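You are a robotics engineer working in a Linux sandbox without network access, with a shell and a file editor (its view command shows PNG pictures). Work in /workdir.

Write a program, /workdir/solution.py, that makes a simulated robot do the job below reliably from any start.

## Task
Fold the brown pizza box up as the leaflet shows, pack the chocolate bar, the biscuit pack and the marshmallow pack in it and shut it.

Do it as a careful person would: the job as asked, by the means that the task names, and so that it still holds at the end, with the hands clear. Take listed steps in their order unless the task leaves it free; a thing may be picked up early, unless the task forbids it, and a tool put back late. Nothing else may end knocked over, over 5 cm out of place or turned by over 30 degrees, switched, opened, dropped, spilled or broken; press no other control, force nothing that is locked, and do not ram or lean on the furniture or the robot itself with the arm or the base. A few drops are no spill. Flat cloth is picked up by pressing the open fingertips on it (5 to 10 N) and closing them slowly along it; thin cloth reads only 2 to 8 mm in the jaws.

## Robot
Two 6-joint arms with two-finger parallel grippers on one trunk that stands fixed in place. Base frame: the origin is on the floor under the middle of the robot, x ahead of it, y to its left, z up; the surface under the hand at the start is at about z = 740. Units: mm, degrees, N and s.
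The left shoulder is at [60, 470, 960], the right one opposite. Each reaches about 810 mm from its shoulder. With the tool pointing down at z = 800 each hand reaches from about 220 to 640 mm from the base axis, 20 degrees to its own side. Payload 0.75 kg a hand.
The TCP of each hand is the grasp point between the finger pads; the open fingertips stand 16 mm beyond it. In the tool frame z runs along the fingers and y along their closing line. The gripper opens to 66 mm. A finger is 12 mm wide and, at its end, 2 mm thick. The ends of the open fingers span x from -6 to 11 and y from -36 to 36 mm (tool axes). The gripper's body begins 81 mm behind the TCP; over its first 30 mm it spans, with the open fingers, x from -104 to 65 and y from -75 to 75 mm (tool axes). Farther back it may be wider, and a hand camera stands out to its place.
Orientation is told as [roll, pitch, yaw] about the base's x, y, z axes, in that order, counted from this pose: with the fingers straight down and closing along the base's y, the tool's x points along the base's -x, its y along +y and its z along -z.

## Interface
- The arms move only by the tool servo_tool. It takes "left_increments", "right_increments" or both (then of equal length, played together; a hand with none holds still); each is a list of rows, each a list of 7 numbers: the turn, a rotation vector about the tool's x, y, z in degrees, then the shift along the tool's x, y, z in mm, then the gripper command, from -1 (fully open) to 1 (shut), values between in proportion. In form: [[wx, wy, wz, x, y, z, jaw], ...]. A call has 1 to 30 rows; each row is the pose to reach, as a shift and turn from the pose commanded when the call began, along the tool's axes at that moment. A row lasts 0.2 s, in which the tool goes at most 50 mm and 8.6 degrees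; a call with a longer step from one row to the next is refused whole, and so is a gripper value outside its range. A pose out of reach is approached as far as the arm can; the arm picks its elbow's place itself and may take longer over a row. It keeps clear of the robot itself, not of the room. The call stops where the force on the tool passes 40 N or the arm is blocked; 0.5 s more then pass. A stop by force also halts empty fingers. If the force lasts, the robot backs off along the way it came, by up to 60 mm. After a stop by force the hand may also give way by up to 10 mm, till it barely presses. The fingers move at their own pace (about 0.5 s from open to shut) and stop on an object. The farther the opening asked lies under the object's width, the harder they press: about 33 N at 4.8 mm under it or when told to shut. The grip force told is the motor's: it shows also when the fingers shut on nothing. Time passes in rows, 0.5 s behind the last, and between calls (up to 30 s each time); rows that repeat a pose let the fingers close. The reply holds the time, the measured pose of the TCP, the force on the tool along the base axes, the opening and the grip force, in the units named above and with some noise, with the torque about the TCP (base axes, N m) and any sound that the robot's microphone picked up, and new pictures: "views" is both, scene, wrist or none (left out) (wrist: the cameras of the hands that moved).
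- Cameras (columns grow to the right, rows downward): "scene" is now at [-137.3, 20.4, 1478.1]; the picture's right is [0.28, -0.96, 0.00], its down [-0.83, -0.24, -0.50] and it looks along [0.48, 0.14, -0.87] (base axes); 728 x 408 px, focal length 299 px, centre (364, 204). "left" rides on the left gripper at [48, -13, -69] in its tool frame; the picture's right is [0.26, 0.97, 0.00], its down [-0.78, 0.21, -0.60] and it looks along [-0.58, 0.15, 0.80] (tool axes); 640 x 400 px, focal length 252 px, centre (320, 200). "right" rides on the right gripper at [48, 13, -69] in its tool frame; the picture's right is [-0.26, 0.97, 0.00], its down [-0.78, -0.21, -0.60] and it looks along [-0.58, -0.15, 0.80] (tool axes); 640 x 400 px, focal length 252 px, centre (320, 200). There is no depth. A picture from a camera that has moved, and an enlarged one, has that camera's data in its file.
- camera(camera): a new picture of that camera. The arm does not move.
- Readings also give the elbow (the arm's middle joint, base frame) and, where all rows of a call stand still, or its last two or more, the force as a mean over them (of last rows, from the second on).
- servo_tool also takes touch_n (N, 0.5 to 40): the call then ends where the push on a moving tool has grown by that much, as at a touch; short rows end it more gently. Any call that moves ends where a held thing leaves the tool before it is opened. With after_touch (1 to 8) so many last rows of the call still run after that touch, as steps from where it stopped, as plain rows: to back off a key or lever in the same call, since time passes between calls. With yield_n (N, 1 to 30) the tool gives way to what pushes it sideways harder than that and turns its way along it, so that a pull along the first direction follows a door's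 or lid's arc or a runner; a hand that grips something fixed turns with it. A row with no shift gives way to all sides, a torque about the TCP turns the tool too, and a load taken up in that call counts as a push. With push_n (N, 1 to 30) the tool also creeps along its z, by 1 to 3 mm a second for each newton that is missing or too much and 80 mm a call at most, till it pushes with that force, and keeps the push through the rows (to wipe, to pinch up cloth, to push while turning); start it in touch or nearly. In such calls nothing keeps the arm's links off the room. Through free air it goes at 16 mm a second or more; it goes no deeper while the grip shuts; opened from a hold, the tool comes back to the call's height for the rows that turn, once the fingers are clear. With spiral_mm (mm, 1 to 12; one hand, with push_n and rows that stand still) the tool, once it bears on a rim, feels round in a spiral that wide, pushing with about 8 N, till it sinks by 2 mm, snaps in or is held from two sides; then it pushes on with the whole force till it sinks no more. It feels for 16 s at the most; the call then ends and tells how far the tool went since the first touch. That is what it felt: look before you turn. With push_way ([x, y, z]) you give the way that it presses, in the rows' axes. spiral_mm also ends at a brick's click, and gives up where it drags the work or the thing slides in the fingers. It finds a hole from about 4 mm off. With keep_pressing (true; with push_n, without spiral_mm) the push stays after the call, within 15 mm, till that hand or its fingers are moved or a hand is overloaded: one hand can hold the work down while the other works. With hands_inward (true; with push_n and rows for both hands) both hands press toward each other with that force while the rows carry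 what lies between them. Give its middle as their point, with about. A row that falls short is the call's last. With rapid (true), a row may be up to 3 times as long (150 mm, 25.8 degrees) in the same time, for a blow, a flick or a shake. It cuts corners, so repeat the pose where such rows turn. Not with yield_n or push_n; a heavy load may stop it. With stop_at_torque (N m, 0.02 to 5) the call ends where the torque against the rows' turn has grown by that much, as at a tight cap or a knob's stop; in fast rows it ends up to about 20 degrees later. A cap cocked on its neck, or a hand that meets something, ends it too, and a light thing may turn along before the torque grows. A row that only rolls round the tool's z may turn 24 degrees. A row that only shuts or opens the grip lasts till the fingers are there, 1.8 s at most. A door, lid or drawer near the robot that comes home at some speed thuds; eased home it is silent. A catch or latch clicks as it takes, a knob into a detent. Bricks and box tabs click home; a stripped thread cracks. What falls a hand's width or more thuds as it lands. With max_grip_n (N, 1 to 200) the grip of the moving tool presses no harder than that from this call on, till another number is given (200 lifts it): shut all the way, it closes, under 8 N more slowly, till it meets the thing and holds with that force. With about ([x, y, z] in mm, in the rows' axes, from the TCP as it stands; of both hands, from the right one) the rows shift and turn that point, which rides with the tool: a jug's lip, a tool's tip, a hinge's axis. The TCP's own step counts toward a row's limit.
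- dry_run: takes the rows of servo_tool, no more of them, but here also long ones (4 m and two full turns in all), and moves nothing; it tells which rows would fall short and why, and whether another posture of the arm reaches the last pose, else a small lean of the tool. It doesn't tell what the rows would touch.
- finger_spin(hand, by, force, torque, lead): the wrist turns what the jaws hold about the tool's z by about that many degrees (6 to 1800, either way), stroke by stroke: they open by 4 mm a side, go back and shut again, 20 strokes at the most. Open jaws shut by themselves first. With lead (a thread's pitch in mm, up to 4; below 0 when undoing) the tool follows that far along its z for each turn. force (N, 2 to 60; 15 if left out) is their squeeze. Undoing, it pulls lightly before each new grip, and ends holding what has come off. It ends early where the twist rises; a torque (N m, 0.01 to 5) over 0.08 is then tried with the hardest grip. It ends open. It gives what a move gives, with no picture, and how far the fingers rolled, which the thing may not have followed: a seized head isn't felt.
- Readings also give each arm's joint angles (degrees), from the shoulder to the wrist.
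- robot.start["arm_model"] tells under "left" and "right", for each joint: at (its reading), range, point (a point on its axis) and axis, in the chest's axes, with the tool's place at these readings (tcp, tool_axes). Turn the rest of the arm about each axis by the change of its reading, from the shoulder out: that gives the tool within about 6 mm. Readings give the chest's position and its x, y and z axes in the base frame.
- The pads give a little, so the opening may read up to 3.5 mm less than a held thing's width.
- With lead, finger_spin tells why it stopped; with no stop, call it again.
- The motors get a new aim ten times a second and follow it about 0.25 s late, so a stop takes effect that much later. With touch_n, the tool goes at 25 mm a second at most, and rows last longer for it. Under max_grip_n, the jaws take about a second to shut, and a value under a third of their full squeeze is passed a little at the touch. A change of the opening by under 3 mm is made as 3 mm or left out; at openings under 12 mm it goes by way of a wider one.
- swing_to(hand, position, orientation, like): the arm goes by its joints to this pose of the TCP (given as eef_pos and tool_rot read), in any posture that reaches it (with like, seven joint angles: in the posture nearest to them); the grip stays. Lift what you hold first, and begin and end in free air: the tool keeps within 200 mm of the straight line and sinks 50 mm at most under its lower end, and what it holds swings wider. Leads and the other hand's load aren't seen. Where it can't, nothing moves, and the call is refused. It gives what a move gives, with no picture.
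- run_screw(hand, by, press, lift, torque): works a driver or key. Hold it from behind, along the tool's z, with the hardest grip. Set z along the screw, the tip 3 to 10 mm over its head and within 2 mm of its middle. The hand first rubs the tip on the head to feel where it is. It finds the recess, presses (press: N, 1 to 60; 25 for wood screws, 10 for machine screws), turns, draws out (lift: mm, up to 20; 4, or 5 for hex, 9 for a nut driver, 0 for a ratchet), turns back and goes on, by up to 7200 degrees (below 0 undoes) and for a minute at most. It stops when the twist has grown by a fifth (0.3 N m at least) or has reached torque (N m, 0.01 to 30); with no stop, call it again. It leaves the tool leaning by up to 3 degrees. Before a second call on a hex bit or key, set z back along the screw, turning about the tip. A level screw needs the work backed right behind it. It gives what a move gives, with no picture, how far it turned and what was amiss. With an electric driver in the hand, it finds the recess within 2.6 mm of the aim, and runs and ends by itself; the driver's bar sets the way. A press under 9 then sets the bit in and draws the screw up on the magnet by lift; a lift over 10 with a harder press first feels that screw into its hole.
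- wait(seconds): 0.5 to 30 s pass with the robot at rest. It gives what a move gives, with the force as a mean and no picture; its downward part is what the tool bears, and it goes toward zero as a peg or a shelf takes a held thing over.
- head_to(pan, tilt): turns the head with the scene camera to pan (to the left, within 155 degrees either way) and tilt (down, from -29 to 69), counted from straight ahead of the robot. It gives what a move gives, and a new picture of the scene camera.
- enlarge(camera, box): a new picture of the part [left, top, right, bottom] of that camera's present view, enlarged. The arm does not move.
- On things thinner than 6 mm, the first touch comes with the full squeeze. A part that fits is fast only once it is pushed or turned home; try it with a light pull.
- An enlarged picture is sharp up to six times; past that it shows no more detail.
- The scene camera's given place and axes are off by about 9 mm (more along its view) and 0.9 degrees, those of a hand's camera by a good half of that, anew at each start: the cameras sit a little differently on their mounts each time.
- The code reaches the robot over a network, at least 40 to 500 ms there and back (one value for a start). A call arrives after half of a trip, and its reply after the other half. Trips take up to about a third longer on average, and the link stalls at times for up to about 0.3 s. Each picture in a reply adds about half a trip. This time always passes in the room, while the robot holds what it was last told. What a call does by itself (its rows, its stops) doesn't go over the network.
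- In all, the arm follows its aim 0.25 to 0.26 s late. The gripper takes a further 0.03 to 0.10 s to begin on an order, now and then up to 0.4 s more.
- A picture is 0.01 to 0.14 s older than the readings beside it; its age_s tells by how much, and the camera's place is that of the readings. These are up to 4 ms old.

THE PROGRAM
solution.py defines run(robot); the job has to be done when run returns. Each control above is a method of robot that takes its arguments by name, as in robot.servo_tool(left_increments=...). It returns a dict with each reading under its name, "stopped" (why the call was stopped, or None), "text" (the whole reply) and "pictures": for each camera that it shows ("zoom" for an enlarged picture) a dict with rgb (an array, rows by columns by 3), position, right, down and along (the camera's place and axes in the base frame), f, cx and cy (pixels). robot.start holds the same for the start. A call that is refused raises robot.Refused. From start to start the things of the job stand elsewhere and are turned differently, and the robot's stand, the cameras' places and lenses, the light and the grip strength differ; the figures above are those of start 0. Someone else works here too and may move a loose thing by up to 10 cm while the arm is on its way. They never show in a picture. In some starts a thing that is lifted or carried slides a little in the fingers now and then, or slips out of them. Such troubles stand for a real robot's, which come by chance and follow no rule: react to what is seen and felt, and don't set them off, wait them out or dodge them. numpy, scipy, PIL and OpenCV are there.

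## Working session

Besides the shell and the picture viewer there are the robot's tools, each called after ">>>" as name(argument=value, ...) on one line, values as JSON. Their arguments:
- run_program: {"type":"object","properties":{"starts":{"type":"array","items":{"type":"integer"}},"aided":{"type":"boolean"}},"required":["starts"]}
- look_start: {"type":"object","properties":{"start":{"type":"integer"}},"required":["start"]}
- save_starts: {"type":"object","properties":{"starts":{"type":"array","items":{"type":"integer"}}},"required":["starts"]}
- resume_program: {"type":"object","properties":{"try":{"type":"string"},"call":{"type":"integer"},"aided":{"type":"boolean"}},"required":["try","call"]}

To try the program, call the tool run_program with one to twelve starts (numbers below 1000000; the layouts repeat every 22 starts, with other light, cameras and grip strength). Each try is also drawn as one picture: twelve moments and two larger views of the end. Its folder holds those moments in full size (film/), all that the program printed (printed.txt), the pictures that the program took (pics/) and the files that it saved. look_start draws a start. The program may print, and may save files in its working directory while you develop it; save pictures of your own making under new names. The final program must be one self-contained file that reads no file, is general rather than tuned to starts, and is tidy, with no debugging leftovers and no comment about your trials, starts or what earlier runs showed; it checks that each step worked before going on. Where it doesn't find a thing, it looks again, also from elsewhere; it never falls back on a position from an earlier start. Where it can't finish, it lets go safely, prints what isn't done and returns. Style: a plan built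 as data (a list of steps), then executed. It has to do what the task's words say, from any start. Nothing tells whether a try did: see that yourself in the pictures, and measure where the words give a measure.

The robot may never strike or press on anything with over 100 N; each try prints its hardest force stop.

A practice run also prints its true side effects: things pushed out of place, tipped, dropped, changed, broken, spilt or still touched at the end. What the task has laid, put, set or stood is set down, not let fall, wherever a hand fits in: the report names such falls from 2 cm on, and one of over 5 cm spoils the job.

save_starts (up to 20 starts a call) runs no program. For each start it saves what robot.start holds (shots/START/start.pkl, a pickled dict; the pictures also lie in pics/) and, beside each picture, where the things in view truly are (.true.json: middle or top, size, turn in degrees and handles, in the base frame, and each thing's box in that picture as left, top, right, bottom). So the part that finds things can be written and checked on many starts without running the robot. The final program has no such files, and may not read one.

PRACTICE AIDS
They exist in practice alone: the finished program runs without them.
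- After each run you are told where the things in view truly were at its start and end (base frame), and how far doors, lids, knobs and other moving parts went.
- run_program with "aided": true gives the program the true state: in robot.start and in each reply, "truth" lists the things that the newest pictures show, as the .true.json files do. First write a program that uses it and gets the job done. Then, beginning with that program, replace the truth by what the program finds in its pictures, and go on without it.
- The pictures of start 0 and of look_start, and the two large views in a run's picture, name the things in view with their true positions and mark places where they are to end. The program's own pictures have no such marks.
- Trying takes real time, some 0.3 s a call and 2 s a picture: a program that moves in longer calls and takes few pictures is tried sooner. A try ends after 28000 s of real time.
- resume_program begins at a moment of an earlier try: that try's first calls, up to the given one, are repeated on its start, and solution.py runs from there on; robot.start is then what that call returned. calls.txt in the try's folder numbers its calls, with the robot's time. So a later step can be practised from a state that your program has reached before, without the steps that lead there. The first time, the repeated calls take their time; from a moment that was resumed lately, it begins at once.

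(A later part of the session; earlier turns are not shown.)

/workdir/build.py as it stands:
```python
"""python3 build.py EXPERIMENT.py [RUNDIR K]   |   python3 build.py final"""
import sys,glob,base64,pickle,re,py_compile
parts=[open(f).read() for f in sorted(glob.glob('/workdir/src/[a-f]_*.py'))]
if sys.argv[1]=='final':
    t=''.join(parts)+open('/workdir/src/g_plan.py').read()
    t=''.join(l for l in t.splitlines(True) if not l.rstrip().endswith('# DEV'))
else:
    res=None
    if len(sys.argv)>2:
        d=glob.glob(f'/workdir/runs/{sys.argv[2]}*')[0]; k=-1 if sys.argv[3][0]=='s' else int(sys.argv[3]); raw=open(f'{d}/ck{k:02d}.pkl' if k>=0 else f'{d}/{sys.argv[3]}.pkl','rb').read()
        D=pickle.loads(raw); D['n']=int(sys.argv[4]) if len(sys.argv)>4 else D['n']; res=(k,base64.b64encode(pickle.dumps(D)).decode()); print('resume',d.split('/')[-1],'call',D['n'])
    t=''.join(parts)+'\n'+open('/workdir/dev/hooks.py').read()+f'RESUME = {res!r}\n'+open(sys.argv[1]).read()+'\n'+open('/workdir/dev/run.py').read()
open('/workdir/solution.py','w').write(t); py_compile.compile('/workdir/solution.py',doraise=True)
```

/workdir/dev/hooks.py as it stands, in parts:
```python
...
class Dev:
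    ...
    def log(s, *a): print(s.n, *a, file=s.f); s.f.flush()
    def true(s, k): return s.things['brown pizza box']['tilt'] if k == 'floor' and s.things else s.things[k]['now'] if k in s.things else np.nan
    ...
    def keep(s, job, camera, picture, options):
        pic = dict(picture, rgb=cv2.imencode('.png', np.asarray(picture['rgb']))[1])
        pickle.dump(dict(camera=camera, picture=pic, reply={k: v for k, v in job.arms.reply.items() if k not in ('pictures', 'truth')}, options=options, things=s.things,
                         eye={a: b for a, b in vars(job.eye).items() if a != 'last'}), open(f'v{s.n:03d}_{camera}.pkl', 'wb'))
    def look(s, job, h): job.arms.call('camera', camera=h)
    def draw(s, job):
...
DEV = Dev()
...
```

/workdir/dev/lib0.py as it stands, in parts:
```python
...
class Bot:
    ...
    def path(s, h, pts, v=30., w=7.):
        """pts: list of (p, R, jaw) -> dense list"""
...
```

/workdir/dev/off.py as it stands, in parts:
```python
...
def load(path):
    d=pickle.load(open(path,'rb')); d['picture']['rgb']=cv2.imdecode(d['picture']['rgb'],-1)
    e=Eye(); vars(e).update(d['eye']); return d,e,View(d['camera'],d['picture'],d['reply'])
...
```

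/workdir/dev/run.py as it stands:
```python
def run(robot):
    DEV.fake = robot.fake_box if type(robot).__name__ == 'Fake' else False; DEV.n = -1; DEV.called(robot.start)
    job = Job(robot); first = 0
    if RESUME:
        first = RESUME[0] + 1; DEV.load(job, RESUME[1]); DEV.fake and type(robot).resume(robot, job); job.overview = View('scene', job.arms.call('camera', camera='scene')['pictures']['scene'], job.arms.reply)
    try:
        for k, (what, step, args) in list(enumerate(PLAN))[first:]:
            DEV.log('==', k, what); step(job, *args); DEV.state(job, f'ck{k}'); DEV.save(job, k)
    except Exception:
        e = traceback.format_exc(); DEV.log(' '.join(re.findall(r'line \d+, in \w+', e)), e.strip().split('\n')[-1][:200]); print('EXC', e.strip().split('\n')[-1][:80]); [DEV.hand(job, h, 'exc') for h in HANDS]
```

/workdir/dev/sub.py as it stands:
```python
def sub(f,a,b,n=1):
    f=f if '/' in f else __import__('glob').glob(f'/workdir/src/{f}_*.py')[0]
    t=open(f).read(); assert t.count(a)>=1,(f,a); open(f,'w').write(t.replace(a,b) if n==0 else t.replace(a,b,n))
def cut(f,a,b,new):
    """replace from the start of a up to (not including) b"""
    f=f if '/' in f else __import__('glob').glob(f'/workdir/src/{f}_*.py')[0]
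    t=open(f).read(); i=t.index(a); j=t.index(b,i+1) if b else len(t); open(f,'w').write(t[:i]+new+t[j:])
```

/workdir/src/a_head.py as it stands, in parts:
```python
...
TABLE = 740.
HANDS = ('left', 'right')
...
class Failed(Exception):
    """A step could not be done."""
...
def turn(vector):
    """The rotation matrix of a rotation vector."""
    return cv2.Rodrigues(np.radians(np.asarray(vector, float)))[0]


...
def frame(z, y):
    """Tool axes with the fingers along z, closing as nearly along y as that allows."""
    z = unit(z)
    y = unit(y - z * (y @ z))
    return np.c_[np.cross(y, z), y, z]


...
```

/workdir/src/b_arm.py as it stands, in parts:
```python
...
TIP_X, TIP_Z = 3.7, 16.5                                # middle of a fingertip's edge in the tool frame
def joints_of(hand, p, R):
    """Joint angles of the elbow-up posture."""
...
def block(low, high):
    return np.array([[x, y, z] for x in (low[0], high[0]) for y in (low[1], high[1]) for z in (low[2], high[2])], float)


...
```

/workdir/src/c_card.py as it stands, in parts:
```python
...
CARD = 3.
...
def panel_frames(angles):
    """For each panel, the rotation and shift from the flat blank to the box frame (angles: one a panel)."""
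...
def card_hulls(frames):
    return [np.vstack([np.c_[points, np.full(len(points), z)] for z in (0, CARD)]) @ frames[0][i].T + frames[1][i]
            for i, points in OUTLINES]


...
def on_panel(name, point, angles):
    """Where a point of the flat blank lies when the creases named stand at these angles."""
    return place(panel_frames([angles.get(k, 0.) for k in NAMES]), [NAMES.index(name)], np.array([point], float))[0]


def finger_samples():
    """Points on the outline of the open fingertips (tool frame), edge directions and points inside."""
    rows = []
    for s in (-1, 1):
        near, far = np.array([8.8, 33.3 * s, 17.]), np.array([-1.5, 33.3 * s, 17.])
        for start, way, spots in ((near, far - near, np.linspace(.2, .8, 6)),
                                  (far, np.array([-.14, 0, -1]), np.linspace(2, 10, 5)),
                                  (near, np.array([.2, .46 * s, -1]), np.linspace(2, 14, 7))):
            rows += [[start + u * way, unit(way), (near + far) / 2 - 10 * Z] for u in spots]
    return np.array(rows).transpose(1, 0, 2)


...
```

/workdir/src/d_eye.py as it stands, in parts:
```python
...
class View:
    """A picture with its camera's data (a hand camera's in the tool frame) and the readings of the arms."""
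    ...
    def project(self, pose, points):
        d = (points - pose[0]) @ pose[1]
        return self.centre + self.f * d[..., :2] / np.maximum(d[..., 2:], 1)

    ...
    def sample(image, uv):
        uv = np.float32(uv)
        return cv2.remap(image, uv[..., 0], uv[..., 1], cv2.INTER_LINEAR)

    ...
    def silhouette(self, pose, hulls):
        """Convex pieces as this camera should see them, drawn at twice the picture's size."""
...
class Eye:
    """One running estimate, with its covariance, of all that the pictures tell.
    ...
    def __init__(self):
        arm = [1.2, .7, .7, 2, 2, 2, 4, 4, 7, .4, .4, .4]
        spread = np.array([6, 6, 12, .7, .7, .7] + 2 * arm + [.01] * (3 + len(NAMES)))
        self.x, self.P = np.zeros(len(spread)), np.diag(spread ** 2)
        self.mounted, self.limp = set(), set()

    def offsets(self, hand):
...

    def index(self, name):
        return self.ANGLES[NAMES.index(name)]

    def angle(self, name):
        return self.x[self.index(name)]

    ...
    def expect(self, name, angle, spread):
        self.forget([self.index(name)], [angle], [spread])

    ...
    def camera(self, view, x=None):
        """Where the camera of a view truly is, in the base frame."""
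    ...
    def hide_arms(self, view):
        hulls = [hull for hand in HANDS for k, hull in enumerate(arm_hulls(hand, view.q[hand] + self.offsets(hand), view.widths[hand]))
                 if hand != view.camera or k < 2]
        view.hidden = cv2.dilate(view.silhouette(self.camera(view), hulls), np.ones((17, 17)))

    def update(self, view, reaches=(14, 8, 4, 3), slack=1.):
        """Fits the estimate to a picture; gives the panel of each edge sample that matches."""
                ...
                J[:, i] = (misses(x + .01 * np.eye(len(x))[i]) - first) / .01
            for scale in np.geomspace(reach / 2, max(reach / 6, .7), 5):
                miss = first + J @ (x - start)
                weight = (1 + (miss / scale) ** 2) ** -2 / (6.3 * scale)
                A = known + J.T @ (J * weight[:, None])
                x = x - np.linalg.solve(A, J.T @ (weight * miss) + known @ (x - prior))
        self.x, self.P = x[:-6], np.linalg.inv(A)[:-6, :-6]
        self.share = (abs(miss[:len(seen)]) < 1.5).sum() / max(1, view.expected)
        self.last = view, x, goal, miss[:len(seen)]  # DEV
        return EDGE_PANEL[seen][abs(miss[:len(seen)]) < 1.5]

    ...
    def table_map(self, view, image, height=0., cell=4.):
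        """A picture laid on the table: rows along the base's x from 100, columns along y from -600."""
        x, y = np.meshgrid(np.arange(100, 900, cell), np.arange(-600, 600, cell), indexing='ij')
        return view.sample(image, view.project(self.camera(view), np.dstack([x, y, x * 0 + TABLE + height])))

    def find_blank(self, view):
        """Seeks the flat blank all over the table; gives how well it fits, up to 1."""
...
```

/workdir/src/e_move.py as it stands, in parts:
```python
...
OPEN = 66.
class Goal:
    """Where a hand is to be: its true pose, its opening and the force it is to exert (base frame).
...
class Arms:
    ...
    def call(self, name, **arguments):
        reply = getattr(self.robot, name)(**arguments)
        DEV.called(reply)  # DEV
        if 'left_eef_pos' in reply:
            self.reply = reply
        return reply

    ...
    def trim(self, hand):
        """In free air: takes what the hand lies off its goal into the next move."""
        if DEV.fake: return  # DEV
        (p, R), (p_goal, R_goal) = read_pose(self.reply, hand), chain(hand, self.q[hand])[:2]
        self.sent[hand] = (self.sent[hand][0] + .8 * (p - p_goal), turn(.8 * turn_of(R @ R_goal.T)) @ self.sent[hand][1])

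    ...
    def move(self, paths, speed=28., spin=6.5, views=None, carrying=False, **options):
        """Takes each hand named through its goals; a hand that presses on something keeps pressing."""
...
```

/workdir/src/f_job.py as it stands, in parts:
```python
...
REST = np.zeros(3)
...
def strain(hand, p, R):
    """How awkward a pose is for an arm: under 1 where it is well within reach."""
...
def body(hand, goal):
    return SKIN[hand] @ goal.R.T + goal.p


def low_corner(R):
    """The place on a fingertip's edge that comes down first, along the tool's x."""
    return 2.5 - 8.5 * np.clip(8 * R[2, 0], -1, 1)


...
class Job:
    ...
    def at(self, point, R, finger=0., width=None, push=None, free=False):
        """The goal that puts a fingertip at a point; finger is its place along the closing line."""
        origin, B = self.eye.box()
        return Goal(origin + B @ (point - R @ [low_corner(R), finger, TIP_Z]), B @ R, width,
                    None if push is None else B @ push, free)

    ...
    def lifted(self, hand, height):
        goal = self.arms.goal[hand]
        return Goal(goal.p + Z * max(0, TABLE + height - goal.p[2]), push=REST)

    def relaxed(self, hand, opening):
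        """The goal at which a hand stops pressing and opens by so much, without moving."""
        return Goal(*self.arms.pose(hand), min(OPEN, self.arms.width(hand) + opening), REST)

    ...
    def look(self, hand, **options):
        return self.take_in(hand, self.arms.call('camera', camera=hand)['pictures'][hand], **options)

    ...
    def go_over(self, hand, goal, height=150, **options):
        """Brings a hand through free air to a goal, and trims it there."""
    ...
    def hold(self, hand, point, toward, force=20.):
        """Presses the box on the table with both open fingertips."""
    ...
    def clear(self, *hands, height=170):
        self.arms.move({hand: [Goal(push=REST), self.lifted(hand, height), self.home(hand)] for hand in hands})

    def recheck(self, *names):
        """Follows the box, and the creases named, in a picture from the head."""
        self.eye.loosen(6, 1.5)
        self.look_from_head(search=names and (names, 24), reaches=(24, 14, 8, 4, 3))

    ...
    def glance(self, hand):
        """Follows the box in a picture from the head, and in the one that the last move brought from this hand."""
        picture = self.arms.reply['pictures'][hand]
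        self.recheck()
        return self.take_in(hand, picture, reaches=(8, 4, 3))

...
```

View /workdir/tmp/a.png

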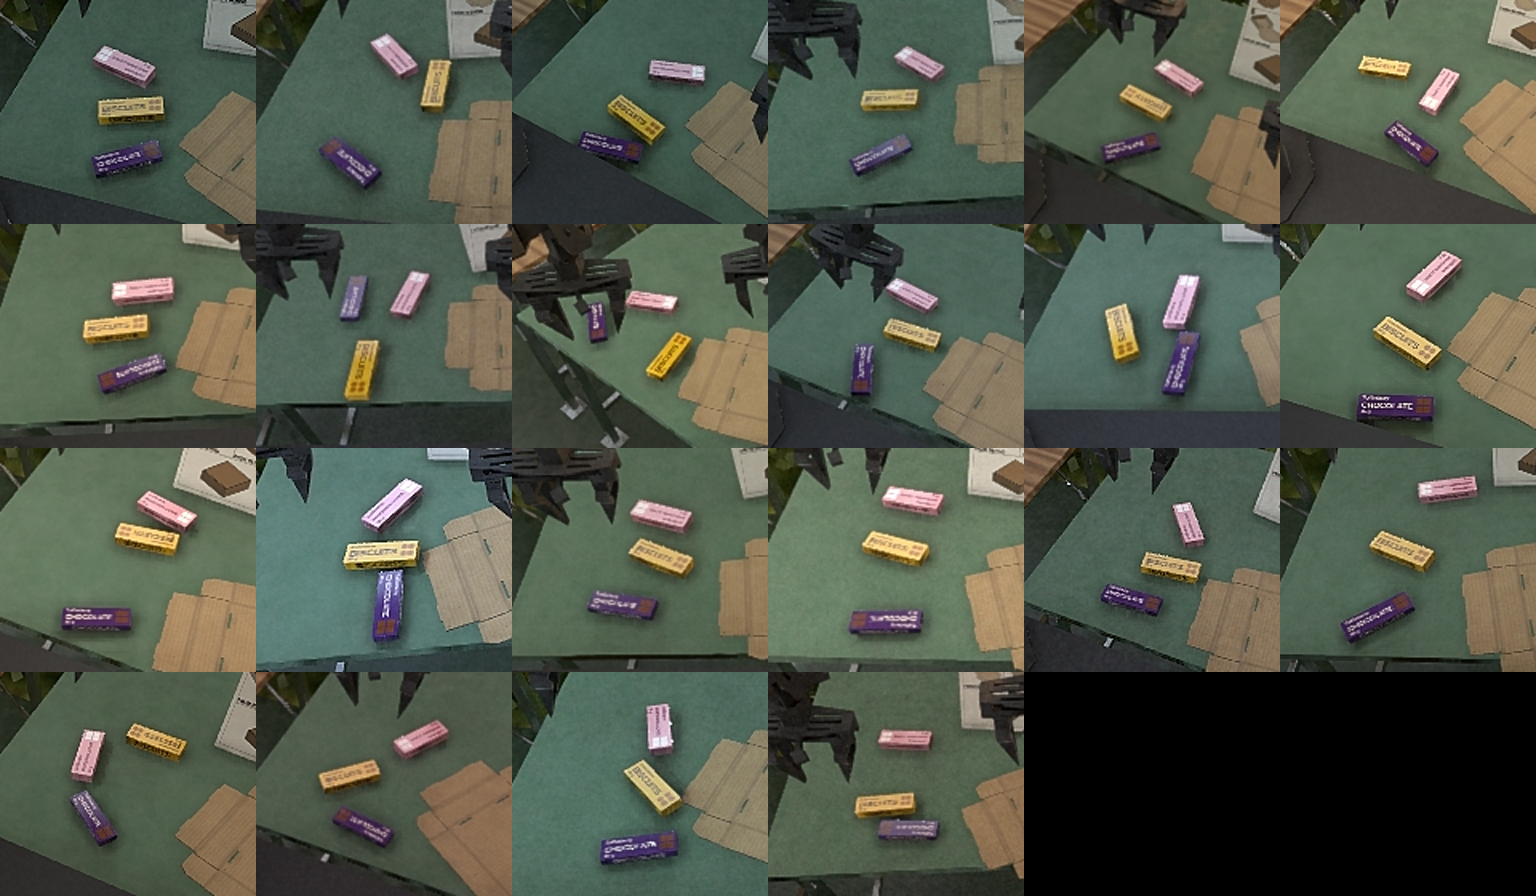

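```bash
cd /workdir && cat > /tmp/t.py <<'E'
import sys; sys.path.insert(0,'/workdir/dev')
from off import *
np.set_printoptions(precision=2,suppress=True)
for n in range(22):
    S=pickle.load(open(f'/workdir/shots/{n}/start.pkl','rb')); v=View('scene',S['pictures']['scene'],S)
    T=json.load(open(f'/workdir/shots/{n}/pics/000_scene.true.json'))['things']
    e=Eye(); e.find_blank(v); e.update(v,(8,4,3))
    b=[t for t in T if t['name']=='brown pizza box'][0]; off=e.x[30:32]-b['centre'][:2]
    def col(c,yaw,sx,sy,z):
        g=np.stack(np.meshgrid(np.linspace(-sx,sx,20),np.linspace(-sy,sy,8)),-1).reshape(-1,2)@turn(Z*yaw)[:2,:2].T+c+off
        uv=v.project(e.camera(v),np.c_[g,np.full(len(g),z)])[None]
        return np.array([np.median(v.sample(a,uv)) for a in (v.redness,v.blueness,np.log(v.green))])
    card=col(b['centre'][:2],0,60,60,743); out=[card, col(np.array([640,-100]),0,20,60,740)-card]
    for k in ('chocolate bar','biscuit pack','marshmallow pack'):
        t=[t for t in T if t['name']==k][0]; out.append(col(t['centre'][:2],t['yaw'],45,12,758)-card)
    print(n,*out)
E
python3 /tmp/t.py
cat > /tmp/t2.py <<'E'
import sys; sys.path.insert(0,'/workdir/dev')
from off import *
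def tool(lean,toward,closing): return frame(turn(np.cross(toward, Z) * lean) @ -Z, closing)
def st(c,yaw,lean,s):
    a=turn(Z*yaw)@X; R=tool(lean,a,s*np.cross(Z,a)); p=np.r_[c,TABLE+8]-R@[0,0,12]
    return max(strain('left',p,R),strain('left',p+70*Z,R))
for by in (-55,-10):
  print('box y',by)
  for n in range(22):
    T=json.load(open(f'/workdir/shots/{n}/pics/000_scene.true.json'))['things']; out=[]
    for k,px in (('chocolate bar',46),('biscuit pack',0),('marshmallow pack',-46)):
        t=[t for t in T if t['name']==k][0]
        best=min((max(st(t['centre'][:2],t['yaw']+f,l,s),st([408+px,by+5],90,l,s)),l,s) for f in(0,180) for l in range(0,50,5) for s in(1,-1))
        out.append('%.2f %2d %2d'%best)
    print(n,' | '.join(out))
E
python3 /tmp/t2.py
```

```text
0 [ 0.09 -0.23  4.78] [-0.29  0.12 -0.6 ] [ 0.06  0.54 -0.5 ] [-0.   -0.09  0.23] [0.07 0.34 0.24]
1 [ 0.12 -0.23  4.83] [-0.31  0.11 -0.45] [ 0.08  0.55 -0.51] [ 0.02 -0.15  0.25] [0.08 0.33 0.26]
2 [ 0.06 -0.22  4.76] [-0.18  0.23 -1.11] [ 0.1   0.55 -0.6 ] [ 0.08 -0.53  0.14] [0.07 0.33 0.3 ]
3 [ 0.1  -0.24  4.84] [-0.14  0.2   0.02] [-0.03  0.46 -0.17] [-0.   -0.12  0.29] [0.09 0.34 0.23]
4 [ 0.18 -0.31  4.8 ] [-0.18  0.25 -1.09] [ 0.06  0.52 -0.43] [-0.   -0.12  0.29] [0.07 0.34 0.3 ]
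5 [ 0.19 -0.32  5.01] [-0.15  0.2  -0.36] [ 0.09  0.53 -0.52] [-0.04 -0.1   0.32] [0.04 0.34 0.28]
6 [ 0.2  -0.33  4.93] [-0.16  0.22 -0.32] [-0.01  0.49 -0.33] [-0.   -0.11  0.28] [0.07 0.35 0.28]
7 [ 0.15 -0.23  4.85] [-0.3   0.11 -0.66] [-0.07  0.42 -0.01] [ 0.08 -0.95  0.11] [0.08 0.34 0.26]
8 [ 0.16 -0.32  4.97] [-0.34  0.1  -0.2 ] [ 0.09  0.56 -0.47] [ 0.1  -1.15  0.1 ] [0.09 0.35 0.22]
9 [ 0.11 -0.21  4.88] [-0.16  0.2  -0.82] [ 0.08  0.55 -0.52] [ 0.   -0.1   0.26] [0.07 0.33 0.26]
10 [ 0.1  -0.18  5.  ] [-0.17  0.19 -0.51] [ 0.09  0.55 -0.53] [ 0.03 -0.24  0.18] [0.07 0.33 0.24]
11 [ 0.15 -0.29  4.96] [-0.19  0.21 -0.35] [ 0.18  0.6  -0.82] [-0.   -0.09  0.25] [0.08 0.34 0.3 ]
12 [ 0.2  -0.32  4.99] [-0.29  0.1  -0.58] [ 0.04  0.49 -0.47] [-0.   -0.13  0.26] [0.09 0.35 0.21]
13 [ 0.07 -0.14  5.09] [-0.22  0.08 -0.25] [ 0.05  0.49 -0.45] [ 0.01 -0.09  0.23] [0.07 0.3  0.24]
14 [ 0.17 -0.31  4.89] [-0.16  0.24 -1.08] [ 0.04  0.53 -0.35] [ 0.   -0.1   0.27] [0.07 0.35 0.24]
15 [ 0.16 -0.24  4.83] [-0.15  0.2  -0.9 ] [ 0.07  0.47 -0.36] [ 0.01 -0.16  0.48] [0.09 0.28 0.45]
16 [ 0.16 -0.23  4.83] [-0.31  0.12 -0.36] [ 0.14  0.62 -0.64] [ 0.   -0.11  0.26] [0.08 0.34 0.26]
17 [ 0.16 -0.27  4.84] [-0.33  0.09 -0.3 ] [ 0.14  0.62 -0.63] [ 0.   -0.13  0.26] [0.1  0.34 0.2 ]
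18 [ 0.2  -0.31  4.8 ] [-0.15  0.21 -0.42] [-0.02  0.5  -0.28] [ 0.02 -0.19  0.22] [0.06 0.35 0.31]
19 [ 0.24 -0.27  4.75] [-0.15  0.2  -0.03] [ 0.07  0.53 -0.56] [ 0.   -0.11  0.29] [0.1  0.33 0.23]
20 [ 0.07 -0.22  4.93] [-0.19  0.25 -1.09] [ 0.09  0.58 -0.52] [ 0.01 -0.08  0.26] [0.12 0.34 0.23]
21 [ 0.22 -0.32  4.82] [-0.36  0.09 -0.23] [-0.07  0.46 -0.13] [ 0.   -0.11  0.27] [0.1  0.34 0.16]
box y -55
0 2.09  0 -1 | 1.69  0 -1 | 1.31  0 -1
1 2.09  0 -1 | 1.69  0 -1 | 1.31  0 -1
2 2.09  0 -1 | 1.69  0 -1 | 1.31  0 -1
3 2.09  0 -1 | 1.69  0 -1 | 1.31  0 -1
4 2.09  0 -1 | 1.69  0 -1 | 1.31  0 -1
5 2.09  0 -1 | 1.69  0 -1 | 1.31  0 -1
6 2.09  0 -1 | 1.69  0 -1 | 1.31  0 -1
7 2.09  0 -1 | 1.69  0 -1 | 1.31  0 -1
8 2.09  0 -1 | 1.69  0 -1 | 2.49 25 -1
9 2.09  0 -1 | 1.69  0 -1 | 1.31  0 -1
10 2.09  0 -1 | 1.69  0 -1 | 1.31  0 -1
11 2.09  0 -1 | 1.69  0 -1 | 1.31  0 -1
12 2.09  0 -1 | 1.69  0 -1 | 1.31  0 -1
13 2.09  0 -1 | 1.69  0 -1 | 1.31  0 -1
14 2.09  0 -1 | 1.69  0 -1 | 1.31  0 -1
15 2.09  0 -1 | 1.69  0 -1 | 2.10 15 -1
16 2.09  0 -1 | 1.69  0 -1 | 1.31  0 -1
17 2.09  0 -1 | 1.69  0 -1 | 1.80 10 -1
18 2.09  0 -1 | 1.69  0 -1 | 1.31  0 -1
19 2.09  0 -1 | 1.69  0 -1 | 1.31  0 -1
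20 2.09  0 -1 | 1.69  0 -1 | 1.31  0 -1
21 2.09  0 -1 | 1.69  0 -1 | 1.80 10 -1
box y -10
0 1.55  0 -1 | 1.12  0 -1 | 0.73  0 -1
1 1.55  0 -1 | 1.12  0 -1 | 0.73  0 -1
2 1.55  0 -1 | 1.12  0 -1 | 0.73  0 -1
3 1.55  0 -1 | 1.12  0 -1 | 1.20 10 -1
4 1.55  0 -1 | 1.12  0 -1 | 0.73  0 -1
5 1.55  0 -1 | 1.12  0 -1 | 0.73  0 -1
6 1.55  0 -1 | 1.12  0 -1 | 0.73  0 -1
7 1.55  0 -1 | 1.12  0 -1 | 0.73  0 -1
8 1.55  0 -1 | 1.12  0 -1 | 2.44 35 -1
9 1.55  0 -1 | 1.12  0 -1 | 0.73  0 -1
10 1.55  0 -1 | 1.12  0 -1 | 0.73  0 -1
11 1.55  0 -1 | 1.12  0 -1 | 0.73  0 -1
12 1.55  0 -1 | 1.12  0 -1 | 1.24 10 -1
13 1.55  0 -1 | 1.12  0 -1 | 0.96  5  1
14 1.55  0 -1 | 1.12  0 -1 | 0.73  0 -1
15 1.55  0 -1 | 1.12  0 -1 | 2.09 25 -1
16 1.55  0 -1 | 1.12  0 -1 | 0.73  0 -1
17 1.55  0 -1 | 1.12  0 -1 | 1.52 15 -1
18 1.55  0 -1 | 1.12  0 -1 | 0.73  0 -1
19 1.55  0 -1 | 1.12  0 -1 | 0.96  5  1
20 1.55  0 -1 | 1.12  0 -1 | 0.96  5 -1
21 1.55  0 -1 | 1.12  0 -1 | 1.72 20 -1
```

```bash
cd /workdir && sed -i 's/by+5\],90,l,s/by+5],-90,l,s/; s/for by in (-55,-10)/for by in (-55,)/' /tmp/t2.py && python3 /tmp/t2.py
```

```text
box y -55
0 0.78 40 -1 | 0.56 40 -1 | 0.42 30 -1
1 0.78 40 -1 | 0.68 25 -1 | 0.42 30 -1
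2 0.78 40 -1 | 0.56 40 -1 | 0.48 25  1
3 0.78 40 -1 | 0.56 40 -1 | 0.94 30 -1
4 0.78 40 -1 | 0.56 40 -1 | 0.47 25  1
5 0.78 40 -1 | 0.56 40 -1 | 0.52 25 -1
6 0.78 40 -1 | 0.56 40 -1 | 0.42 30 -1
7 1.01 25 -1 | 0.56 40 -1 | 0.54 20  1
8 0.78 40 -1 | 0.69 25  1 | 2.44 35 -1
9 0.78 40 -1 | 0.56 40 -1 | 0.47 25  1
10 0.78 40 -1 | 0.56 40 -1 | 0.52 25 -1
11 0.78 40 -1 | 0.56 40 -1 | 0.54 20  1
12 0.78 40 -1 | 0.56 40 -1 | 1.21 25 -1
13 0.78 40 -1 | 0.56 40 -1 | 0.54 25  1
14 0.78 40 -1 | 0.56 40 -1 | 0.64 20 -1
15 0.78 40 -1 | 0.58 35 -1 | 2.09 25 -1
16 0.78 40 -1 | 0.56 40 -1 | 0.42 30 -1
17 0.78 40 -1 | 0.56 40 -1 | 1.03 45 -1
18 0.78 40 -1 | 0.58 35 -1 | 0.52 25 -1
19 0.78 40 -1 | 0.56 40 -1 | 0.54 20  1
20 0.78 40 -1 | 0.56 40 -1 | 0.43 30 -1
21 0.78 40 -1 | 0.56 40 -1 | 1.66 35 -1
```

```bash
cd /workdir && python3 - <<'E'
import sys; sys.path.insert(0,'dev')
from sub import *
sub('c','''def finger_samples():''','''# Each pack: its length, width and height, and the range of its hue (blue over red, counted from the card's).
PACKS = {'chocolate bar': ((125, 40, 17), (.36, 9)), 'biscuit pack': ((125, 42, 22), (-9, .12)),
         'marshmallow pack': ((125, 44, 22), (.12, .36))}


def pack_hull(name, pose, height=0.):
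    length, width, tall = PACKS[name][0]
    return block((-length / 2, -width / 2, 0), (length / 2, width / 2, tall)) @ turn(Z * pose[2]).T + [*pose[:2], TABLE + height]


def finger_samples():''')
sub('d','''        self.mounted, self.limp = set(), set()
''','''        self.mounted, self.limp, self.card = set(), set(), {}
''')
sub('d','''        self.last = view, x, goal''','''        card = (view.silhouette(self.camera(view), self.box_hulls()) > view.hidden)[::2, ::2] & (view.tone > .5)
        if card.sum() > 2000:
            self.card[view.camera] = np.median(view.redness[card]), np.median(view.blueness[card])
        self.last = view, x, goal''')
sub('d','''    def index(self, name):''','''    def box_hulls(self):
        origin, B = self.box()
        return [hull @ B.T + origin for hull in card_hulls(panel_frames(self.x[self.ANGLES]))]

    def index(self, name):''')
open('src/d_eye.py','a').write('''    def pack_colour(self, view, name):
        """For each pixel: 1 if it has the colour of that pack, -1 if that of the table, else 0."""
        self.hide_arms(view)
        red, blue = view.redness - self.card[view.camera][0], view.blueness - self.card[view.camera][1]
        low, high = PACKS[name][1]
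        box = cv2.dilate(view.silhouette(self.camera(view), self.box_hulls()), np.ones((7, 7)))
        colour = np.where((red < -.14) & (red + blue < 0), -1, (low < blue - red) & (blue - red < high) & (red > -.12))
        return np.float32(colour * (view.hidden + box == 0)[::2, ::2])

    def seek_pack(self, view, name):
        """The place on the table that is most like that pack: x, y, yaw."""
        seen, best = self.table_map(view, self.pack_colour(view, name), 12), (-np.inf,)
        grid = np.dstack(np.mgrid[-24:25, -24:25]) * 4.
        for yaw in range(0, 180, 6):
            beyond = (abs(grid @ turn(Z * yaw)[:2, :2]) - np.array(PACKS[name][0][:2]) / 2).max(2)
            inside, around = beyond < 0, (beyond > 10) & (beyond < 26)
            score = cv2.filter2D(seen, -1, np.float32(2 * inside / inside.sum() - around / around.sum()), borderType=cv2.BORDER_CONSTANT)
            row, column = np.unravel_index(score.argmax(), score.shape)
            best = max(best, (score.max(), 100 + 4 * row, -600 + 4 * column, yaw))
        return np.array(best[1:], float)

    def fit_pack(self, view, name, pose):
        """Shifts a pack's outline till it covers most of its colour; gives the pose and how well it fits, up to 1."""
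        colour, camera = self.pack_colour(view, name), self.camera(view)

        def cover(pose):
            mask = view.silhouette(camera, [pack_hull(name, pose)])[::2, ::2] > 0
            return colour[mask].sum(), mask.sum()
        for step in (12, 8, 5, 3, 3, 2, 1, 1, .5):
            for way in (turn(Z * pose[2]) * [1, 1, .7]).T:
                pose = max((pose + k * step * way for k in (0, -1, 1)), key=lambda pose: cover(pose)[0])
        return pose, cover(pose)[0] / max(cover(pose)[1], 300)

''')
E
cat > /tmp/t.py <<'E'
import sys,time; sys.path.insert(0,'/workdir/dev')
from off import *
ims=[]; sizes=set()
for n in range(22):
    S=pickle.load(open(f'/workdir/shots/{n}/start.pkl','rb')); v=View('scene',S['pictures']['scene'],S)
    T=json.load(open(f'/workdir/shots/{n}/pics/000_scene.true.json'))['things']
    e=Eye(); e.find_blank(v); e.update(v,(8,4,3))
    b=[t for t in T if t['name']=='brown pizza box'][0]; off=e.x[30:32]-b['centre'][:2]; out=[]; t0=time.time()
    for k in PACKS:
        t=[t for t in T if t['name']==k][0]; sizes.add((k,*t['size']))
        p,q=e.fit_pack(v,k,e.seek_pack(v,k)); out.append(f"{np.int32(np.round(p[:2]-off-t['centre'][:2]))} {(p[2]-t['yaw']+90)%180-90:4.0f} {q:.2f}")
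    print(n,' | '.join(out),round(time.time()-t0,1))
print(sizes)
E
python3 /tmp/t.py
```

```text
0 [-2 -2]   -0 0.76 | [-3 -1]    1 0.97 | [-1  2]   -0 0.93 0.5
1 [-6 -2]    1 0.76 | [-2  3]    2 0.97 | [-6  3]    2 0.96 0.4
2 [-3 -4]    3 0.78 | [-3 -3]   -0 0.96 | [-1 -1]   -1 0.92 0.4
3 [ 6 -3]   -1 0.72 | [ 1 -1]   -1 0.95 | [ 3 -3]    0 0.96 0.4
4 [1 1]   -1 0.71 | [-2 -1]    0 0.94 | [-4 -3]   -2 0.91 0.4
5 [ 0 -1]   -1 0.73 | [-5 -5]    2 0.79 | [-2  0]   -1 0.83 0.4
6 [ 0 -2]   -0 0.71 | [-1 -2]    1 0.97 | [-3 -2]   -1 0.85 0.4
7 [6 0]    1 0.70 | [5 0]    0 0.97 | [ 5 -1]   -3 0.96 0.5
8 [-136 -179]  -42 0.00 | [ 0 -1]    0 0.97 | [-1 -1]   -2 0.56 0.4
9 [-4 -1]    1 0.72 | [-1  2]    0 0.96 | [1 0]   -5 0.80 0.4
10 [6 0]   -0 0.82 | [4 1]   -0 0.98 | [4 0]   -2 0.99 0.4
11 [2 0]    1 0.76 | [ 2 -1]   -1 0.91 | [ 2 -2]   -1 0.84 0.4
12 [-5 -2]    2 0.80 | [-4  2]    4 0.97 | [-6  5]    2 0.85 0.4
13 [3 1]    0 0.77 | [ 1 -1]   -0 0.96 | [ 3 -1]    1 0.92 0.4
14 [ 5 -3]   -1 0.73 | [ 5 -3]   -0 0.94 | [ 6 -4]   -0 0.88 0.4
15 [-1 -2]    3 0.75 | [-3 -3]    1 0.96 | [-5 -2]    0 0.86 0.4
16 [ 3 -1]    1 0.72 | [ 1 -2]    0 0.95 | [ 1 -2]    0 0.99 0.4
17 [8 0]   -1 0.77 | [ 6 -3]   -2 0.95 | [ 6 -5]   -0 0.93 0.4
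18 [ 3 -1]    0 0.68 | [ 1 -2]   -1 0.94 | [ 0 -3]   -2 0.87 0.4
19 [0 0]   -0 0.75 | [-3 -1]   -1 0.96 | [-6  0]    0 0.88 0.4
20 [ 0 -1]    0 0.77 | [ 2 -3]    0 0.93 | [2 0]   -2 0.98 0.5
21 [6 1]    0 0.73 | [3 0]   -4 0.96 | [3 0]    2 0.95 0.5
{('chocolate bar', 125.0, 40.0, 17.0), ('marshmallow pack', 125.0, 44.0, 22.0), ('biscuit pack', 125.0, 42.0, 22.0)}
```

```bash
cd /workdir && cat >> src/f_job.py <<'E'

    def lift_lid(self):
        """Takes the lid up by a wing till the back wall stands, and lets it sink to where it stays."""
        arms, hand, wing = self.arms, 'right', 99.
        self.hold('left', np.array([-25, 0, CARD]), Y, 20)

        def carried(base, back, lid, off=0.):
            point = on_panel('right wing', (115 + off, 265, CARD / 2), {'back': back, 'lid': lid, 'right wing': wing})
            return self.at(point, turn(X * (back + lid)) @ turn(Y * (90 - wing)) @ base)
        arc = np.linspace((0, 0), (88, 6), 14)
        base = min((self.tool(lean, -Y, s * X) for lean in (30, 36, 42, 48) for s in (1, -1)),
                   key=lambda base: self.cost(hand, [carried(base, *pose) for pose in arc[[0, 6, 13]]]))
        DEV.log('base', base[:, 2], base[:, 0], [round(self.cost(hand, [carried(base, *pose)]), 1) for pose in arc[[0, 6, 13]]])  # DEV
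        above = carried(base, 0, 0, 45)
        self.go_over(hand, Goal(above.p, above.R, OPEN), height=120, views='wrist')
        self.glance(hand)
        rest = self.eye.angle('back'), self.eye.angle('lid')
        arms.move({hand: [carried(base, *rest, 45), Goal(width=36), carried(base, *rest), Goal(width=16), Goal(width=0)] + [Goal()] * 4},
                  speed=12, max_grip_n=14)
        DEV.hand(self, hand, 'wing', 'right wing', 'back', 'lid')  # DEV
        if not .8 < arms.width(hand) < 7:
            raise Failed('the wing is not between the fingers')
        arms.move({hand: [carried(base, *pose) for pose in arc[1:]] + [Goal()] * 14}, speed=22)
        DEV.look(self, hand); DEV.hand(self, hand, 'up', 'right wing', 'back', 'lid')  # DEV
        arms.move({hand: [carried(base, *pose) for pose in arc[:4:-1]] + [Goal(), Goal(width=30), Goal(), Goal(), carried(base, *arc[5], 50)]}, speed=22)
        DEV.hand(self, hand, 'left', 'right wing', 'back', 'lid')  # DEV
        self.clear(*HANDS, height=230)
        self.eye.expect('back', 30, 12)
        self.eye.expect('lid', 0, 6)
        self.recheck('back', 'lid')

    # ----- the packs

    def find_pack(self, name):
        if DEV.fake: return DEV.pack(name)  # DEV
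        reply = self.arms.call('camera', camera='scene')
        view = View('scene', reply['pictures']['scene'], reply)
        pose, fit = self.eye.fit_pack(view, name, self.eye.seek_pack(view, name))
        DEV.log('pack', name, pose, round(fit, 2), DEV.pack(name))  # DEV
        if fit < .45:
            raise Failed(f'the {name} is not to be seen')
        return pose

    def on_pack(self, pose, grasp, height, width=None):
        """The goal that has the fingertips at a height on both sides of a pack's middle."""
        lean, flip, side = grasp
        way = turn(Z * (pose[2] + flip)) @ X
        R = self.tool(lean, way, side * np.cross(Z, way))
        return Goal(np.r_[pose[:2], TABLE + height] - R @ [low_corner(R), 0, TIP_Z], R, width, REST)

    def in_box(self, x, grasp, height):
        origin, B = self.eye.box()
        return self.on_pack([*(origin + B @ [x, 2, 0])[:2], self.eye.x[Eye.BOX][2] + 90 - grasp[1]], grasp, height + CARD)

    def pack(self, name, down, final):
        """Takes a pack from the table, lowers it into the box at one X and slides it along to another."""
        arms, hand, (_, wide, tall) = self.arms, 'left', PACKS[name][0]
        low, pose = tall - 13, self.find_pack(name)

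        def cost(grasp):
            goals = [self.on_pack(pose, grasp, low), self.on_pack(pose, grasp, 90), self.in_box(down, grasp, 90), self.in_box(final, grasp, low)]
            return max(self.cost(hand, goals), 2 + (TABLE - body(hand, goals[0])[:, 2].min()) / 30) + grasp[0] / 150
        grasp = min(((lean, flip, side) for lean in range(0, 46, 5) for flip in (0, 180) for side in (1, -1)), key=cost)
        DEV.log('grasp', grasp, round(cost(grasp), 2))  # DEV
        self.go_over(hand, self.on_pack(pose, grasp, 60, OPEN), height=130, views='wrist')
        if not DEV.fake:  # DEV
            view = View(hand, arms.reply['pictures'][hand], arms.reply)  # DEV
            pose, fit = self.eye.fit_pack(view, name, pose); DEV.keep(self, hand, arms.reply['pictures'][hand], {})  # DEV
            DEV.log('near', pose, round(fit, 2))  # DEV
        arms.move({hand: [self.on_pack(pose, grasp, 35, wide + 18), self.on_pack(pose, grasp, low), Goal()]}, speed=14)
        arms.trim(hand)
        arms.move({hand: [Goal(), Goal(width=0)] + [Goal()] * 8}, max_grip_n=5)
        DEV.hand(self, hand, 'gripped')  # DEV
        if abs(arms.width(hand) - wide) > 6:
            raise Failed(f'the {name} is not between the fingers')
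        above = self.in_box(down, grasp, low + 70)
        arms.move({hand: [self.lifted(hand, low + 85), Goal(above.p, above.R, free=True), Goal()]}, carrying=True, speed=22, views='wrist')
        arms.trim(hand)
        self.recheck()
        DEV.hand(self, hand, 'above')  # DEV
        arms.move({hand: [self.in_box(down, grasp, low + 55), self.in_box(down, grasp, low + 4), Goal(), self.in_box(final, grasp, low + 3),
                          self.in_box(final, grasp, low - 1.5), Goal(), Goal()]}, carrying=True, speed=10)
        DEV.look(self, hand); DEV.hand(self, hand, 'down')  # DEV
        arms.move({hand: [Goal(width=arms.width(hand) + 6), Goal(), Goal(), Goal(), self.lifted(hand, 90)]}, speed=14)
        self.clear(hand, height=130)
        self.recheck()
        DEV.log('packed', DEV.pack(name), DEV.things[name]['centre'], DEV.things[name].get('tilt'))  # DEV

    # ----- the lid

    def shut(self):
        """The right fingertips take the lid over from behind, while the left ones keep the box from sliding."""
        arms, hand = self.arms, 'right'
        stop = np.array([0, -114.5, 6])
        R = min((self.tool(30, Y, s * X) for s in (1, -1)), key=lambda R: self.cost('left', [self.at(stop, R)]))
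        self.go_over('left', self.at(stop - 12 * Y, R, width=OPEN), height=110)
        self.recheck()
        arms.move({'left': [self.at(stop, R), Goal()]}, speed=6)
        start = self.eye.angle('back'), self.eye.angle('lid')

        def pushing(style, back, lid, radius=150., off=0., force=0.):
            (steep, side), L = style, turn(X * (back + lid))
            R = self.tool(np.interp(back + lid, (70, 180), (steep, 20)), -Y, side * X)
            corner = 8.5 * np.clip(8 * R[:, 0] @ L[:, 2], -1, 1)
            point = on_panel('lid', (0, 147.5 + radius + corner * np.sign(R[2, 0]), -off), dict(back=back, lid=lid))
            return self.at(point - R[:, 0] * (2.5 + corner - low_corner(R)), R, width=OPEN, push=force * L[:, 2])
        style = min(((steep, side) for steep in (50, 56, 62) for side in (1, -1)), key=lambda style: self.cost(
            hand, [pushing(style, *start, 215, 16), pushing(style, *start, 150, 16), pushing(style, 88, 8), pushing(style, 90, 90)]) - style[0] / 200)
        DEV.log('style', style, start)  # DEV
        self.go_over(hand, pushing(style, *start, 215, 16), height=200)
        arms.move({hand: [pushing(style, *start, 150, 16), pushing(style, *start)] + [pushing(style, *pose) for pose in np.linspace(start, (88, 8), 10)]
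                   + [Goal()] * 4}, speed=14)
        names = 'back', 'lid', 'flap', 'right wing', 'left wing'  # DEV
        DEV.look(self, 'left'); DEV.look(self, hand); DEV.hand(self, hand, 'upright', *names)  # DEV
        arms.move({hand: [pushing(style, *pose) for pose in np.linspace((88, 8), (86, 60), 10)] + [Goal()]}, speed=14)
        DEV.look(self, 'left'); DEV.hand(self, hand, 'half', *names)  # DEV
        arms.move({hand: [pushing(style, *pose) for pose in np.linspace((86, 60), (83, 81), 6)] + [Goal()]}, speed=8)
        DEV.look(self, 'left'); DEV.hand(self, hand, 'rim', *names)  # DEV
        arms.move({hand: [pushing(style, 83, 88, force=3), Goal()]}, speed=4)
        DEV.look(self, 'left'); DEV.hand(self, hand, 'in', *names)  # DEV
        arms.move({hand: [pushing(style, 90, 90, force=5), Goal()]}, speed=5)
        DEV.look(self, 'left'); DEV.hand(self, hand, 'down', *names)  # DEV
        for force in (10, 16):
            arms.move({hand: [pushing(style, 90, 90, force=force)] + [Goal()] * 10}, speed=5)
            DEV.hand(self, hand, f'pressed {force}', *names)  # DEV
        arms.move({hand: [self.relaxed(hand, 0), self.lifted(hand, 110)]}, speed=8)
        DEV.look(self, 'left'); DEV.hand(self, hand, 'off', *names)  # DEV
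        arms.move({'left': [self.at(stop - 15 * Y, R)]})
        self.clear(*HANDS)
        self.eye.expect('back', 90, 3)
        self.eye.expect('lid', 88, 6)
        self.recheck()
E
python3 - <<'E'
import sys; sys.path.insert(0,'dev')
from sub import *
sub('dev/hooks.py',"    def look(s, job, h)","    def pack(s, k): t = s.things.get(k); return np.array([*t['centre'][:2], t['yaw']]) if t else None\n    def look(s, job, h)")
E
cat > dev/x7.py <<'E'
def fix(job):
    job.eye.expect('right wing', 97, 3); vars(job.eye).setdefault('card', {}); job.recheck(); job.eye.card.setdefault('left', job.eye.card.get('scene')); job.lift_lid()
PLAN = [('fix', None, ())] * 7 + [('lift', fix, ()), ('choc', Job.pack, ('chocolate bar', -38, -38)), ('bisc', Job.pack, ('biscuit pack', 22, -3)), ('marsh', Job.pack, ('marshmallow pack', 46, 46)), ('shut', Job.shut, ())]
E
python3 build.py dev/x7.py 060 6 && V=1 python3 dev/fake2.py 14; grep -E "base|grasp|style|line" tmp/log.txt | cut -c1-200
```

```text
resume 060_start14 call 378
EXC x.Failed: the chocolate bar is not between the fingers
start 14 calls 16 pics 7 s 41 8r:pitch 9r:pitch 11r:pitch 3
382 base [ 0.  -0.7 -0.7] [ 0.  -0.7  0.7] [0.5, 0.5, np.float64(1.2)]
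391 grasp (35, 0, -1) 1.02
394 line 1337, in run line 1221, in pack x.Failed: the chocolate bar is not between the fingers
```

```bash
cd /workdir && python3 - <<'E'
import sys; sys.path.insert(0,'dev')
from sub import *
sub('f',"        if abs(arms.width(hand) - wide) > 6:","        if DEV.fake: arms.reply['left_grip_width'] = wide  # DEV\n        if abs(arms.width(hand) - wide) > 6:")
sub('f',"        above = carried(base, 0, 0, 45)\n","        DEV.log([np.int32(joints_of(hand, g.p, g.R)).tolist() for g in [carried(base, *pose) for pose in arc[::3]]])  # DEV\n        above = carried(base, 0, 0, 45)\n")
E
python3 build.py dev/x7.py 060 6 && V=1 python3 dev/fake2.py 14; grep -E "base|grasp|style|line|\[\[" tmp/log.txt | cut -c1-200; python3 -c "
import pickle; S=pickle.load(open('shots/0/start.pkl','rb')); print([j['range'] for j in S['arm_model']['right']['joints']] if 'joints' in S['arm_model']['right'] else S['arm_model']['right'])" | cut -c1-600
```

```text
resume 060_start14 call 378
start 14 calls 66 pics 30 s 135 8r:pitch 9r:pitch 11r:pitch 3
382 base [ 0.  -0.7 -0.7] [ 0.  -0.7  0.7] [0.5, 0.5, np.float64(1.2)]
382 [[0, -53, 126, 70, 52, 32], [17, -72, 122, 40, 44, 84], [36, -73, 106, 8, 58, 129], [49, -61, 83, -5, 84, 150], [58, -36, 48, -13, 115, 157]]
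391 grasp (35, 0, -1) 1.02
401 grasp (35, 0, -1) 0.81
411 grasp (20, 0, 1) 0.73
425 style (50, 1) (np.float64(30.0), np.float64(0.0))
{'at': [62.71, 31.65, 0.0, 44.24, 0.07, 105.13, 62.32], 'range': [[-175.0, 175.0], [-104.0, 70.0], [0.0, 0.0], [2.0, 178.0], [-175.0, 175.0], [-105.0, 126.0], [-175.0, 175.0]], 'point': [[60.0, -470.0, -48.1], [60.0, -470.0, 0.0], [60.0, -470.0, 0.0], [155.4, -285.0, 224.1], [244.3, -112.7, 272.9], [288.8, -26.5, 297.3], [287.8, -28.1, 192.5]], 'axis': [[0.0, 0.0, 1.0], [-0.8887, 0.4584, 0.0], [0.0, 0.0, 0.0], [-0.8887, 0.4584, 0.0], [0.4446, 0.8619, 0.2438], [-0.8889, 0.4582, 0.0013], [-0.0093, -0.0152, -0.9998]], 'slides': [False, False, False, False, False, False, False], 'tcp': [287.0, -29
```

```bash
cd /workdir && python3 - <<'E'
import sys; sys.path.insert(0,'dev')
from sub import *
sub('f',"(115 + off, 265, CARD / 2)","(115 + off, 245, CARD / 2)")
sub('f',"np.linspace((0, 0), (88, 6), 14)","np.linspace((0, 0), (87, 4), 14)")
sub('f',"for lean in (30, 36, 42, 48) for s in (1, -1)),\n                   key=lambda base","for lean in (42, 46, 50) for s in (1, -1)),\n                   key=lambda base")
E
python3 build.py dev/x7.py 060 6 && V=1 python3 dev/fake2.py 14; grep -E "base|line|\[\[" tmp/log.txt | cut -c1-200
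```

```text
resume 060_start14 call 378
start 14 calls 66 pics 30 s 135  
382 base [ 0.  -0.8 -0.6] [ 0.  -0.6  0.8] [0.5, 0.5, np.float64(0.9)]
382 [[2, -51, 126, 75, 52, 30], [18, -70, 123, 46, 42, 79], [36, -71, 107, 12, 53, 127], [48, -61, 87, -3, 77, 149], [57, -40, 56, -11, 106, 158]]
```

>>> resume_program(try="060_start14", call=378, aided=true)

```text
start 14: the program ran to its end; ended at 951 s after 17 calls; force stops 0; side effects: none; picture: runs/061_start14/film.png
truly, at the start (base frame, mm): brown pizza box middle [388.0, -53.0, 741.0], turned -176.0 degrees; chocolate bar middle [351.0, 333.0, 748.0], turned -100.0 degrees; brown pizza box inside top [388.0, -54.0, 743.0], turned -176.0 degrees; biscuit pack middle [461.0, 275.0, 751.0], turned -115.0 degrees; marshmallow pack middle [577.0, 292.0, 751.0], turned 71.0 degrees; brown pizza box right side middle [271.0, -61.0, 741.0], turned to 0.0 degrees (shut 90.0, open 0.0); brown pizza box right back ear middle [280.0, -183.0, 741.0], turned to 0.0 degrees (shut 90.0, open 0.0); brown pizza box right front ear middle [262.0, 61.0, 741.0], turned to -0.0 degrees (shut 90.0, open 0.0); brown pizza box front wall middle [379.0, 69.0, 741.0], turned to -0.0 degrees (shut 90.0, open 0.0); brown pizza box back wall middle [397.0, -174.0, 741.0], turned to -0.0 degrees (shut 90.0, open 0.0); brown pizza box wall top middle [376.0, 98.0, 741.0], turned to -0.0 degrees (shut 90.0, open 0.0); brown pizza box inner wall middle [374.0, 127.0, 741.0], turned to 0.0 degrees (shut 90.0, open 0.0); brown pizza box left side middle [505.0, -44.0, 741.0], turned to 0.0 degrees (shut 90.0, open 0.0); brown pizza box right lid wing middle [299.0, -303.0, 741.0], turned to 0.0 degrees (shut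 90.0, open 0.0); brown pizza box left back ear middle [514.0, -165.0, 741.0], turned to 0.0 degrees (shut 90.0, open 0.0); brown pizza box left front ear middle [495.0, 78.0, 741.0], turned to -0.0 degrees (shut 90.0, open 0.0)
truly, at the end (base frame, mm): brown pizza box middle [399.0, -47.0, 742.0], turned 178.0 degrees; chocolate bar middle [351.0, 333.0, 748.0], turned -100.0 degrees; brown pizza box inside top [399.0, -49.0, 743.0], turned 178.0 degrees; biscuit pack middle [461.0, 275.0, 751.0], turned -115.0 degrees; marshmallow pack middle [577.0, 292.0, 751.0], turned 71.0 degrees; brown pizza box lid flap middle [390.0, -343.0, 861.0], turned to 97.3 degrees (shut 90.0, open 0.0); brown pizza box right lid wing middle [308.0, -264.0, 824.0], turned to 96.6 degrees (shut 90.0, open 0.0); brown pizza box lid middle [392.0, -272.0, 804.0], turned to -2.4 degrees (shut 90.0, open 0.0); brown pizza box left lid wing middle [476.0, -269.0, 824.0], turned to 99.3 degrees (shut 90.0, open 0.0); brown pizza box right back ear middle [333.0, -141.0, 767.0], turned to 84.4 degrees (shut 90.0, open 0.0); brown pizza box back wall middle [395.0, -166.0, 753.0], turned to 27.7 degrees (shut 90.0, open 0.0); brown pizza box wall top middle [402.0, 46.0, 792.0], turned to 90.6 degrees (shut 90.0, open 0.0); brown pizza box left back ear middle [459.0, -144.0, 767.0], turned to 87.4 degrees (shut 90.0, open 0.0); brown pizza box front wall middle [402.0, 50.0, 767.0], turned to 89.4 degrees (shut 90.0, open 0.0); brown pizza box inner wall middle [402.0, 42.0, 767.0], turned to 88.6 degrees (shut 90.0, open 0.0); brown pizza box left front ear middle [464.0, 44.0, 767.0], turned to 89.6 degrees (shut 90.0, open 0.0)
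truly, parts that move: brown pizza box right side turns from 90 (shut) to 0 (open) degrees: 0 at the start, 0 to 89.7 on the way, 89.4 at the end; brown pizza box right back ear turns from 90 (shut) to 0 (open) degrees: 0 at the start, 0 to 84.4 on the way, 84.4 at the end; brown pizza box right front ear turns from 90 (shut) to 0 (open) degrees: -0 at the start, -0 to -0 on the way, -0 at the end; brown pizza box front wall turns from 90 (shut) to 0 (open) degrees: -0 at the start, -0 to 89.4 on the way, 89.4 at the end; brown pizza box back wall turns from 90 (shut) to 0 (open) degrees: -0 at the start, -0 to 84.8 on the way, 27.7 at the end; brown pizza box wall top turns from 90 (shut) to 0 (open) degrees: -0 at the start, -0 to 90.6 on the way, 90.6 at the end; brown pizza box inner wall turns from 90 (shut) to 0 (open) degrees: 0 at the start, 0 to 88.6 on the way, 88.6 at the end; brown pizza box left side turns from 90 (shut) to 0 (open) degrees: 0 at the start, 0 to 90.2 on the way, 90.2 at the end
EXC KeyError: 'left_eef_pos'
```

```bash
cd /workdir && ./L 061 190 | sed 's/inner 88~0.89 //; s/rbe 84~0.84 //; s/lbe 87~0.87 //'
```

```text
379 == 7 lift
380 hold [0. 0.5 -0.9] [0. 0.9 0.5] 16.40394638005496
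384 hold l [-58 -1 2] [8 -2 2] F [-8 10 20] w 66.0 g 0.1
384 base [0. -0.8 -0.6] [0. -0.6 0.8] [0.5, 0.5, np.float64(0.9)]
384 [[2, -51, 126, 75, 52, 30], [19, -70, 123, 46, 42, 79], [36, -71, 107, 12, 53, 127], [48, -61, 87, -3, 77, 149], [57, -40, 56, -11, 106, 158]]
387 wing r [83 244 27] [81 244 26] F [-1 1 3] w 2.1 g 17.9 rw 99.9 back 0.5 lid -0.7
390 up r [83 71 141] [81 71 141] F [5 8 -5] w 2.3 g 13.0 rw 99.7 back 84.8 lid -0.3
391 left r [89 175 150] [59 178 146] F [0 -1 -2] w 30.3 g 0.0 rw 96.6 back 27.8 lid -2.4
394 ck7 box [399.9 -52.2 178. ] 0.81 [399.0, -47.0, 742.0] 178.0 0 back 26~1/28 lid -1~1/-2 flap 99~0/97 rw 96~1/97 lw 100~0/99
394 == 8 choc
395 line 1339, in run line 1205, in pack line 1184, in find_pack line 221, in __init__ line 109, in read_pose KeyError: 'left_eef_pos'
395 exc l [125 -398 244] [105 -461 243] F [-5 1 0] w 66.0 g 0.1
395 exc r [87 365 293] [97 336 293] F [-2 -1 1] w 30.3 g 0.1
```

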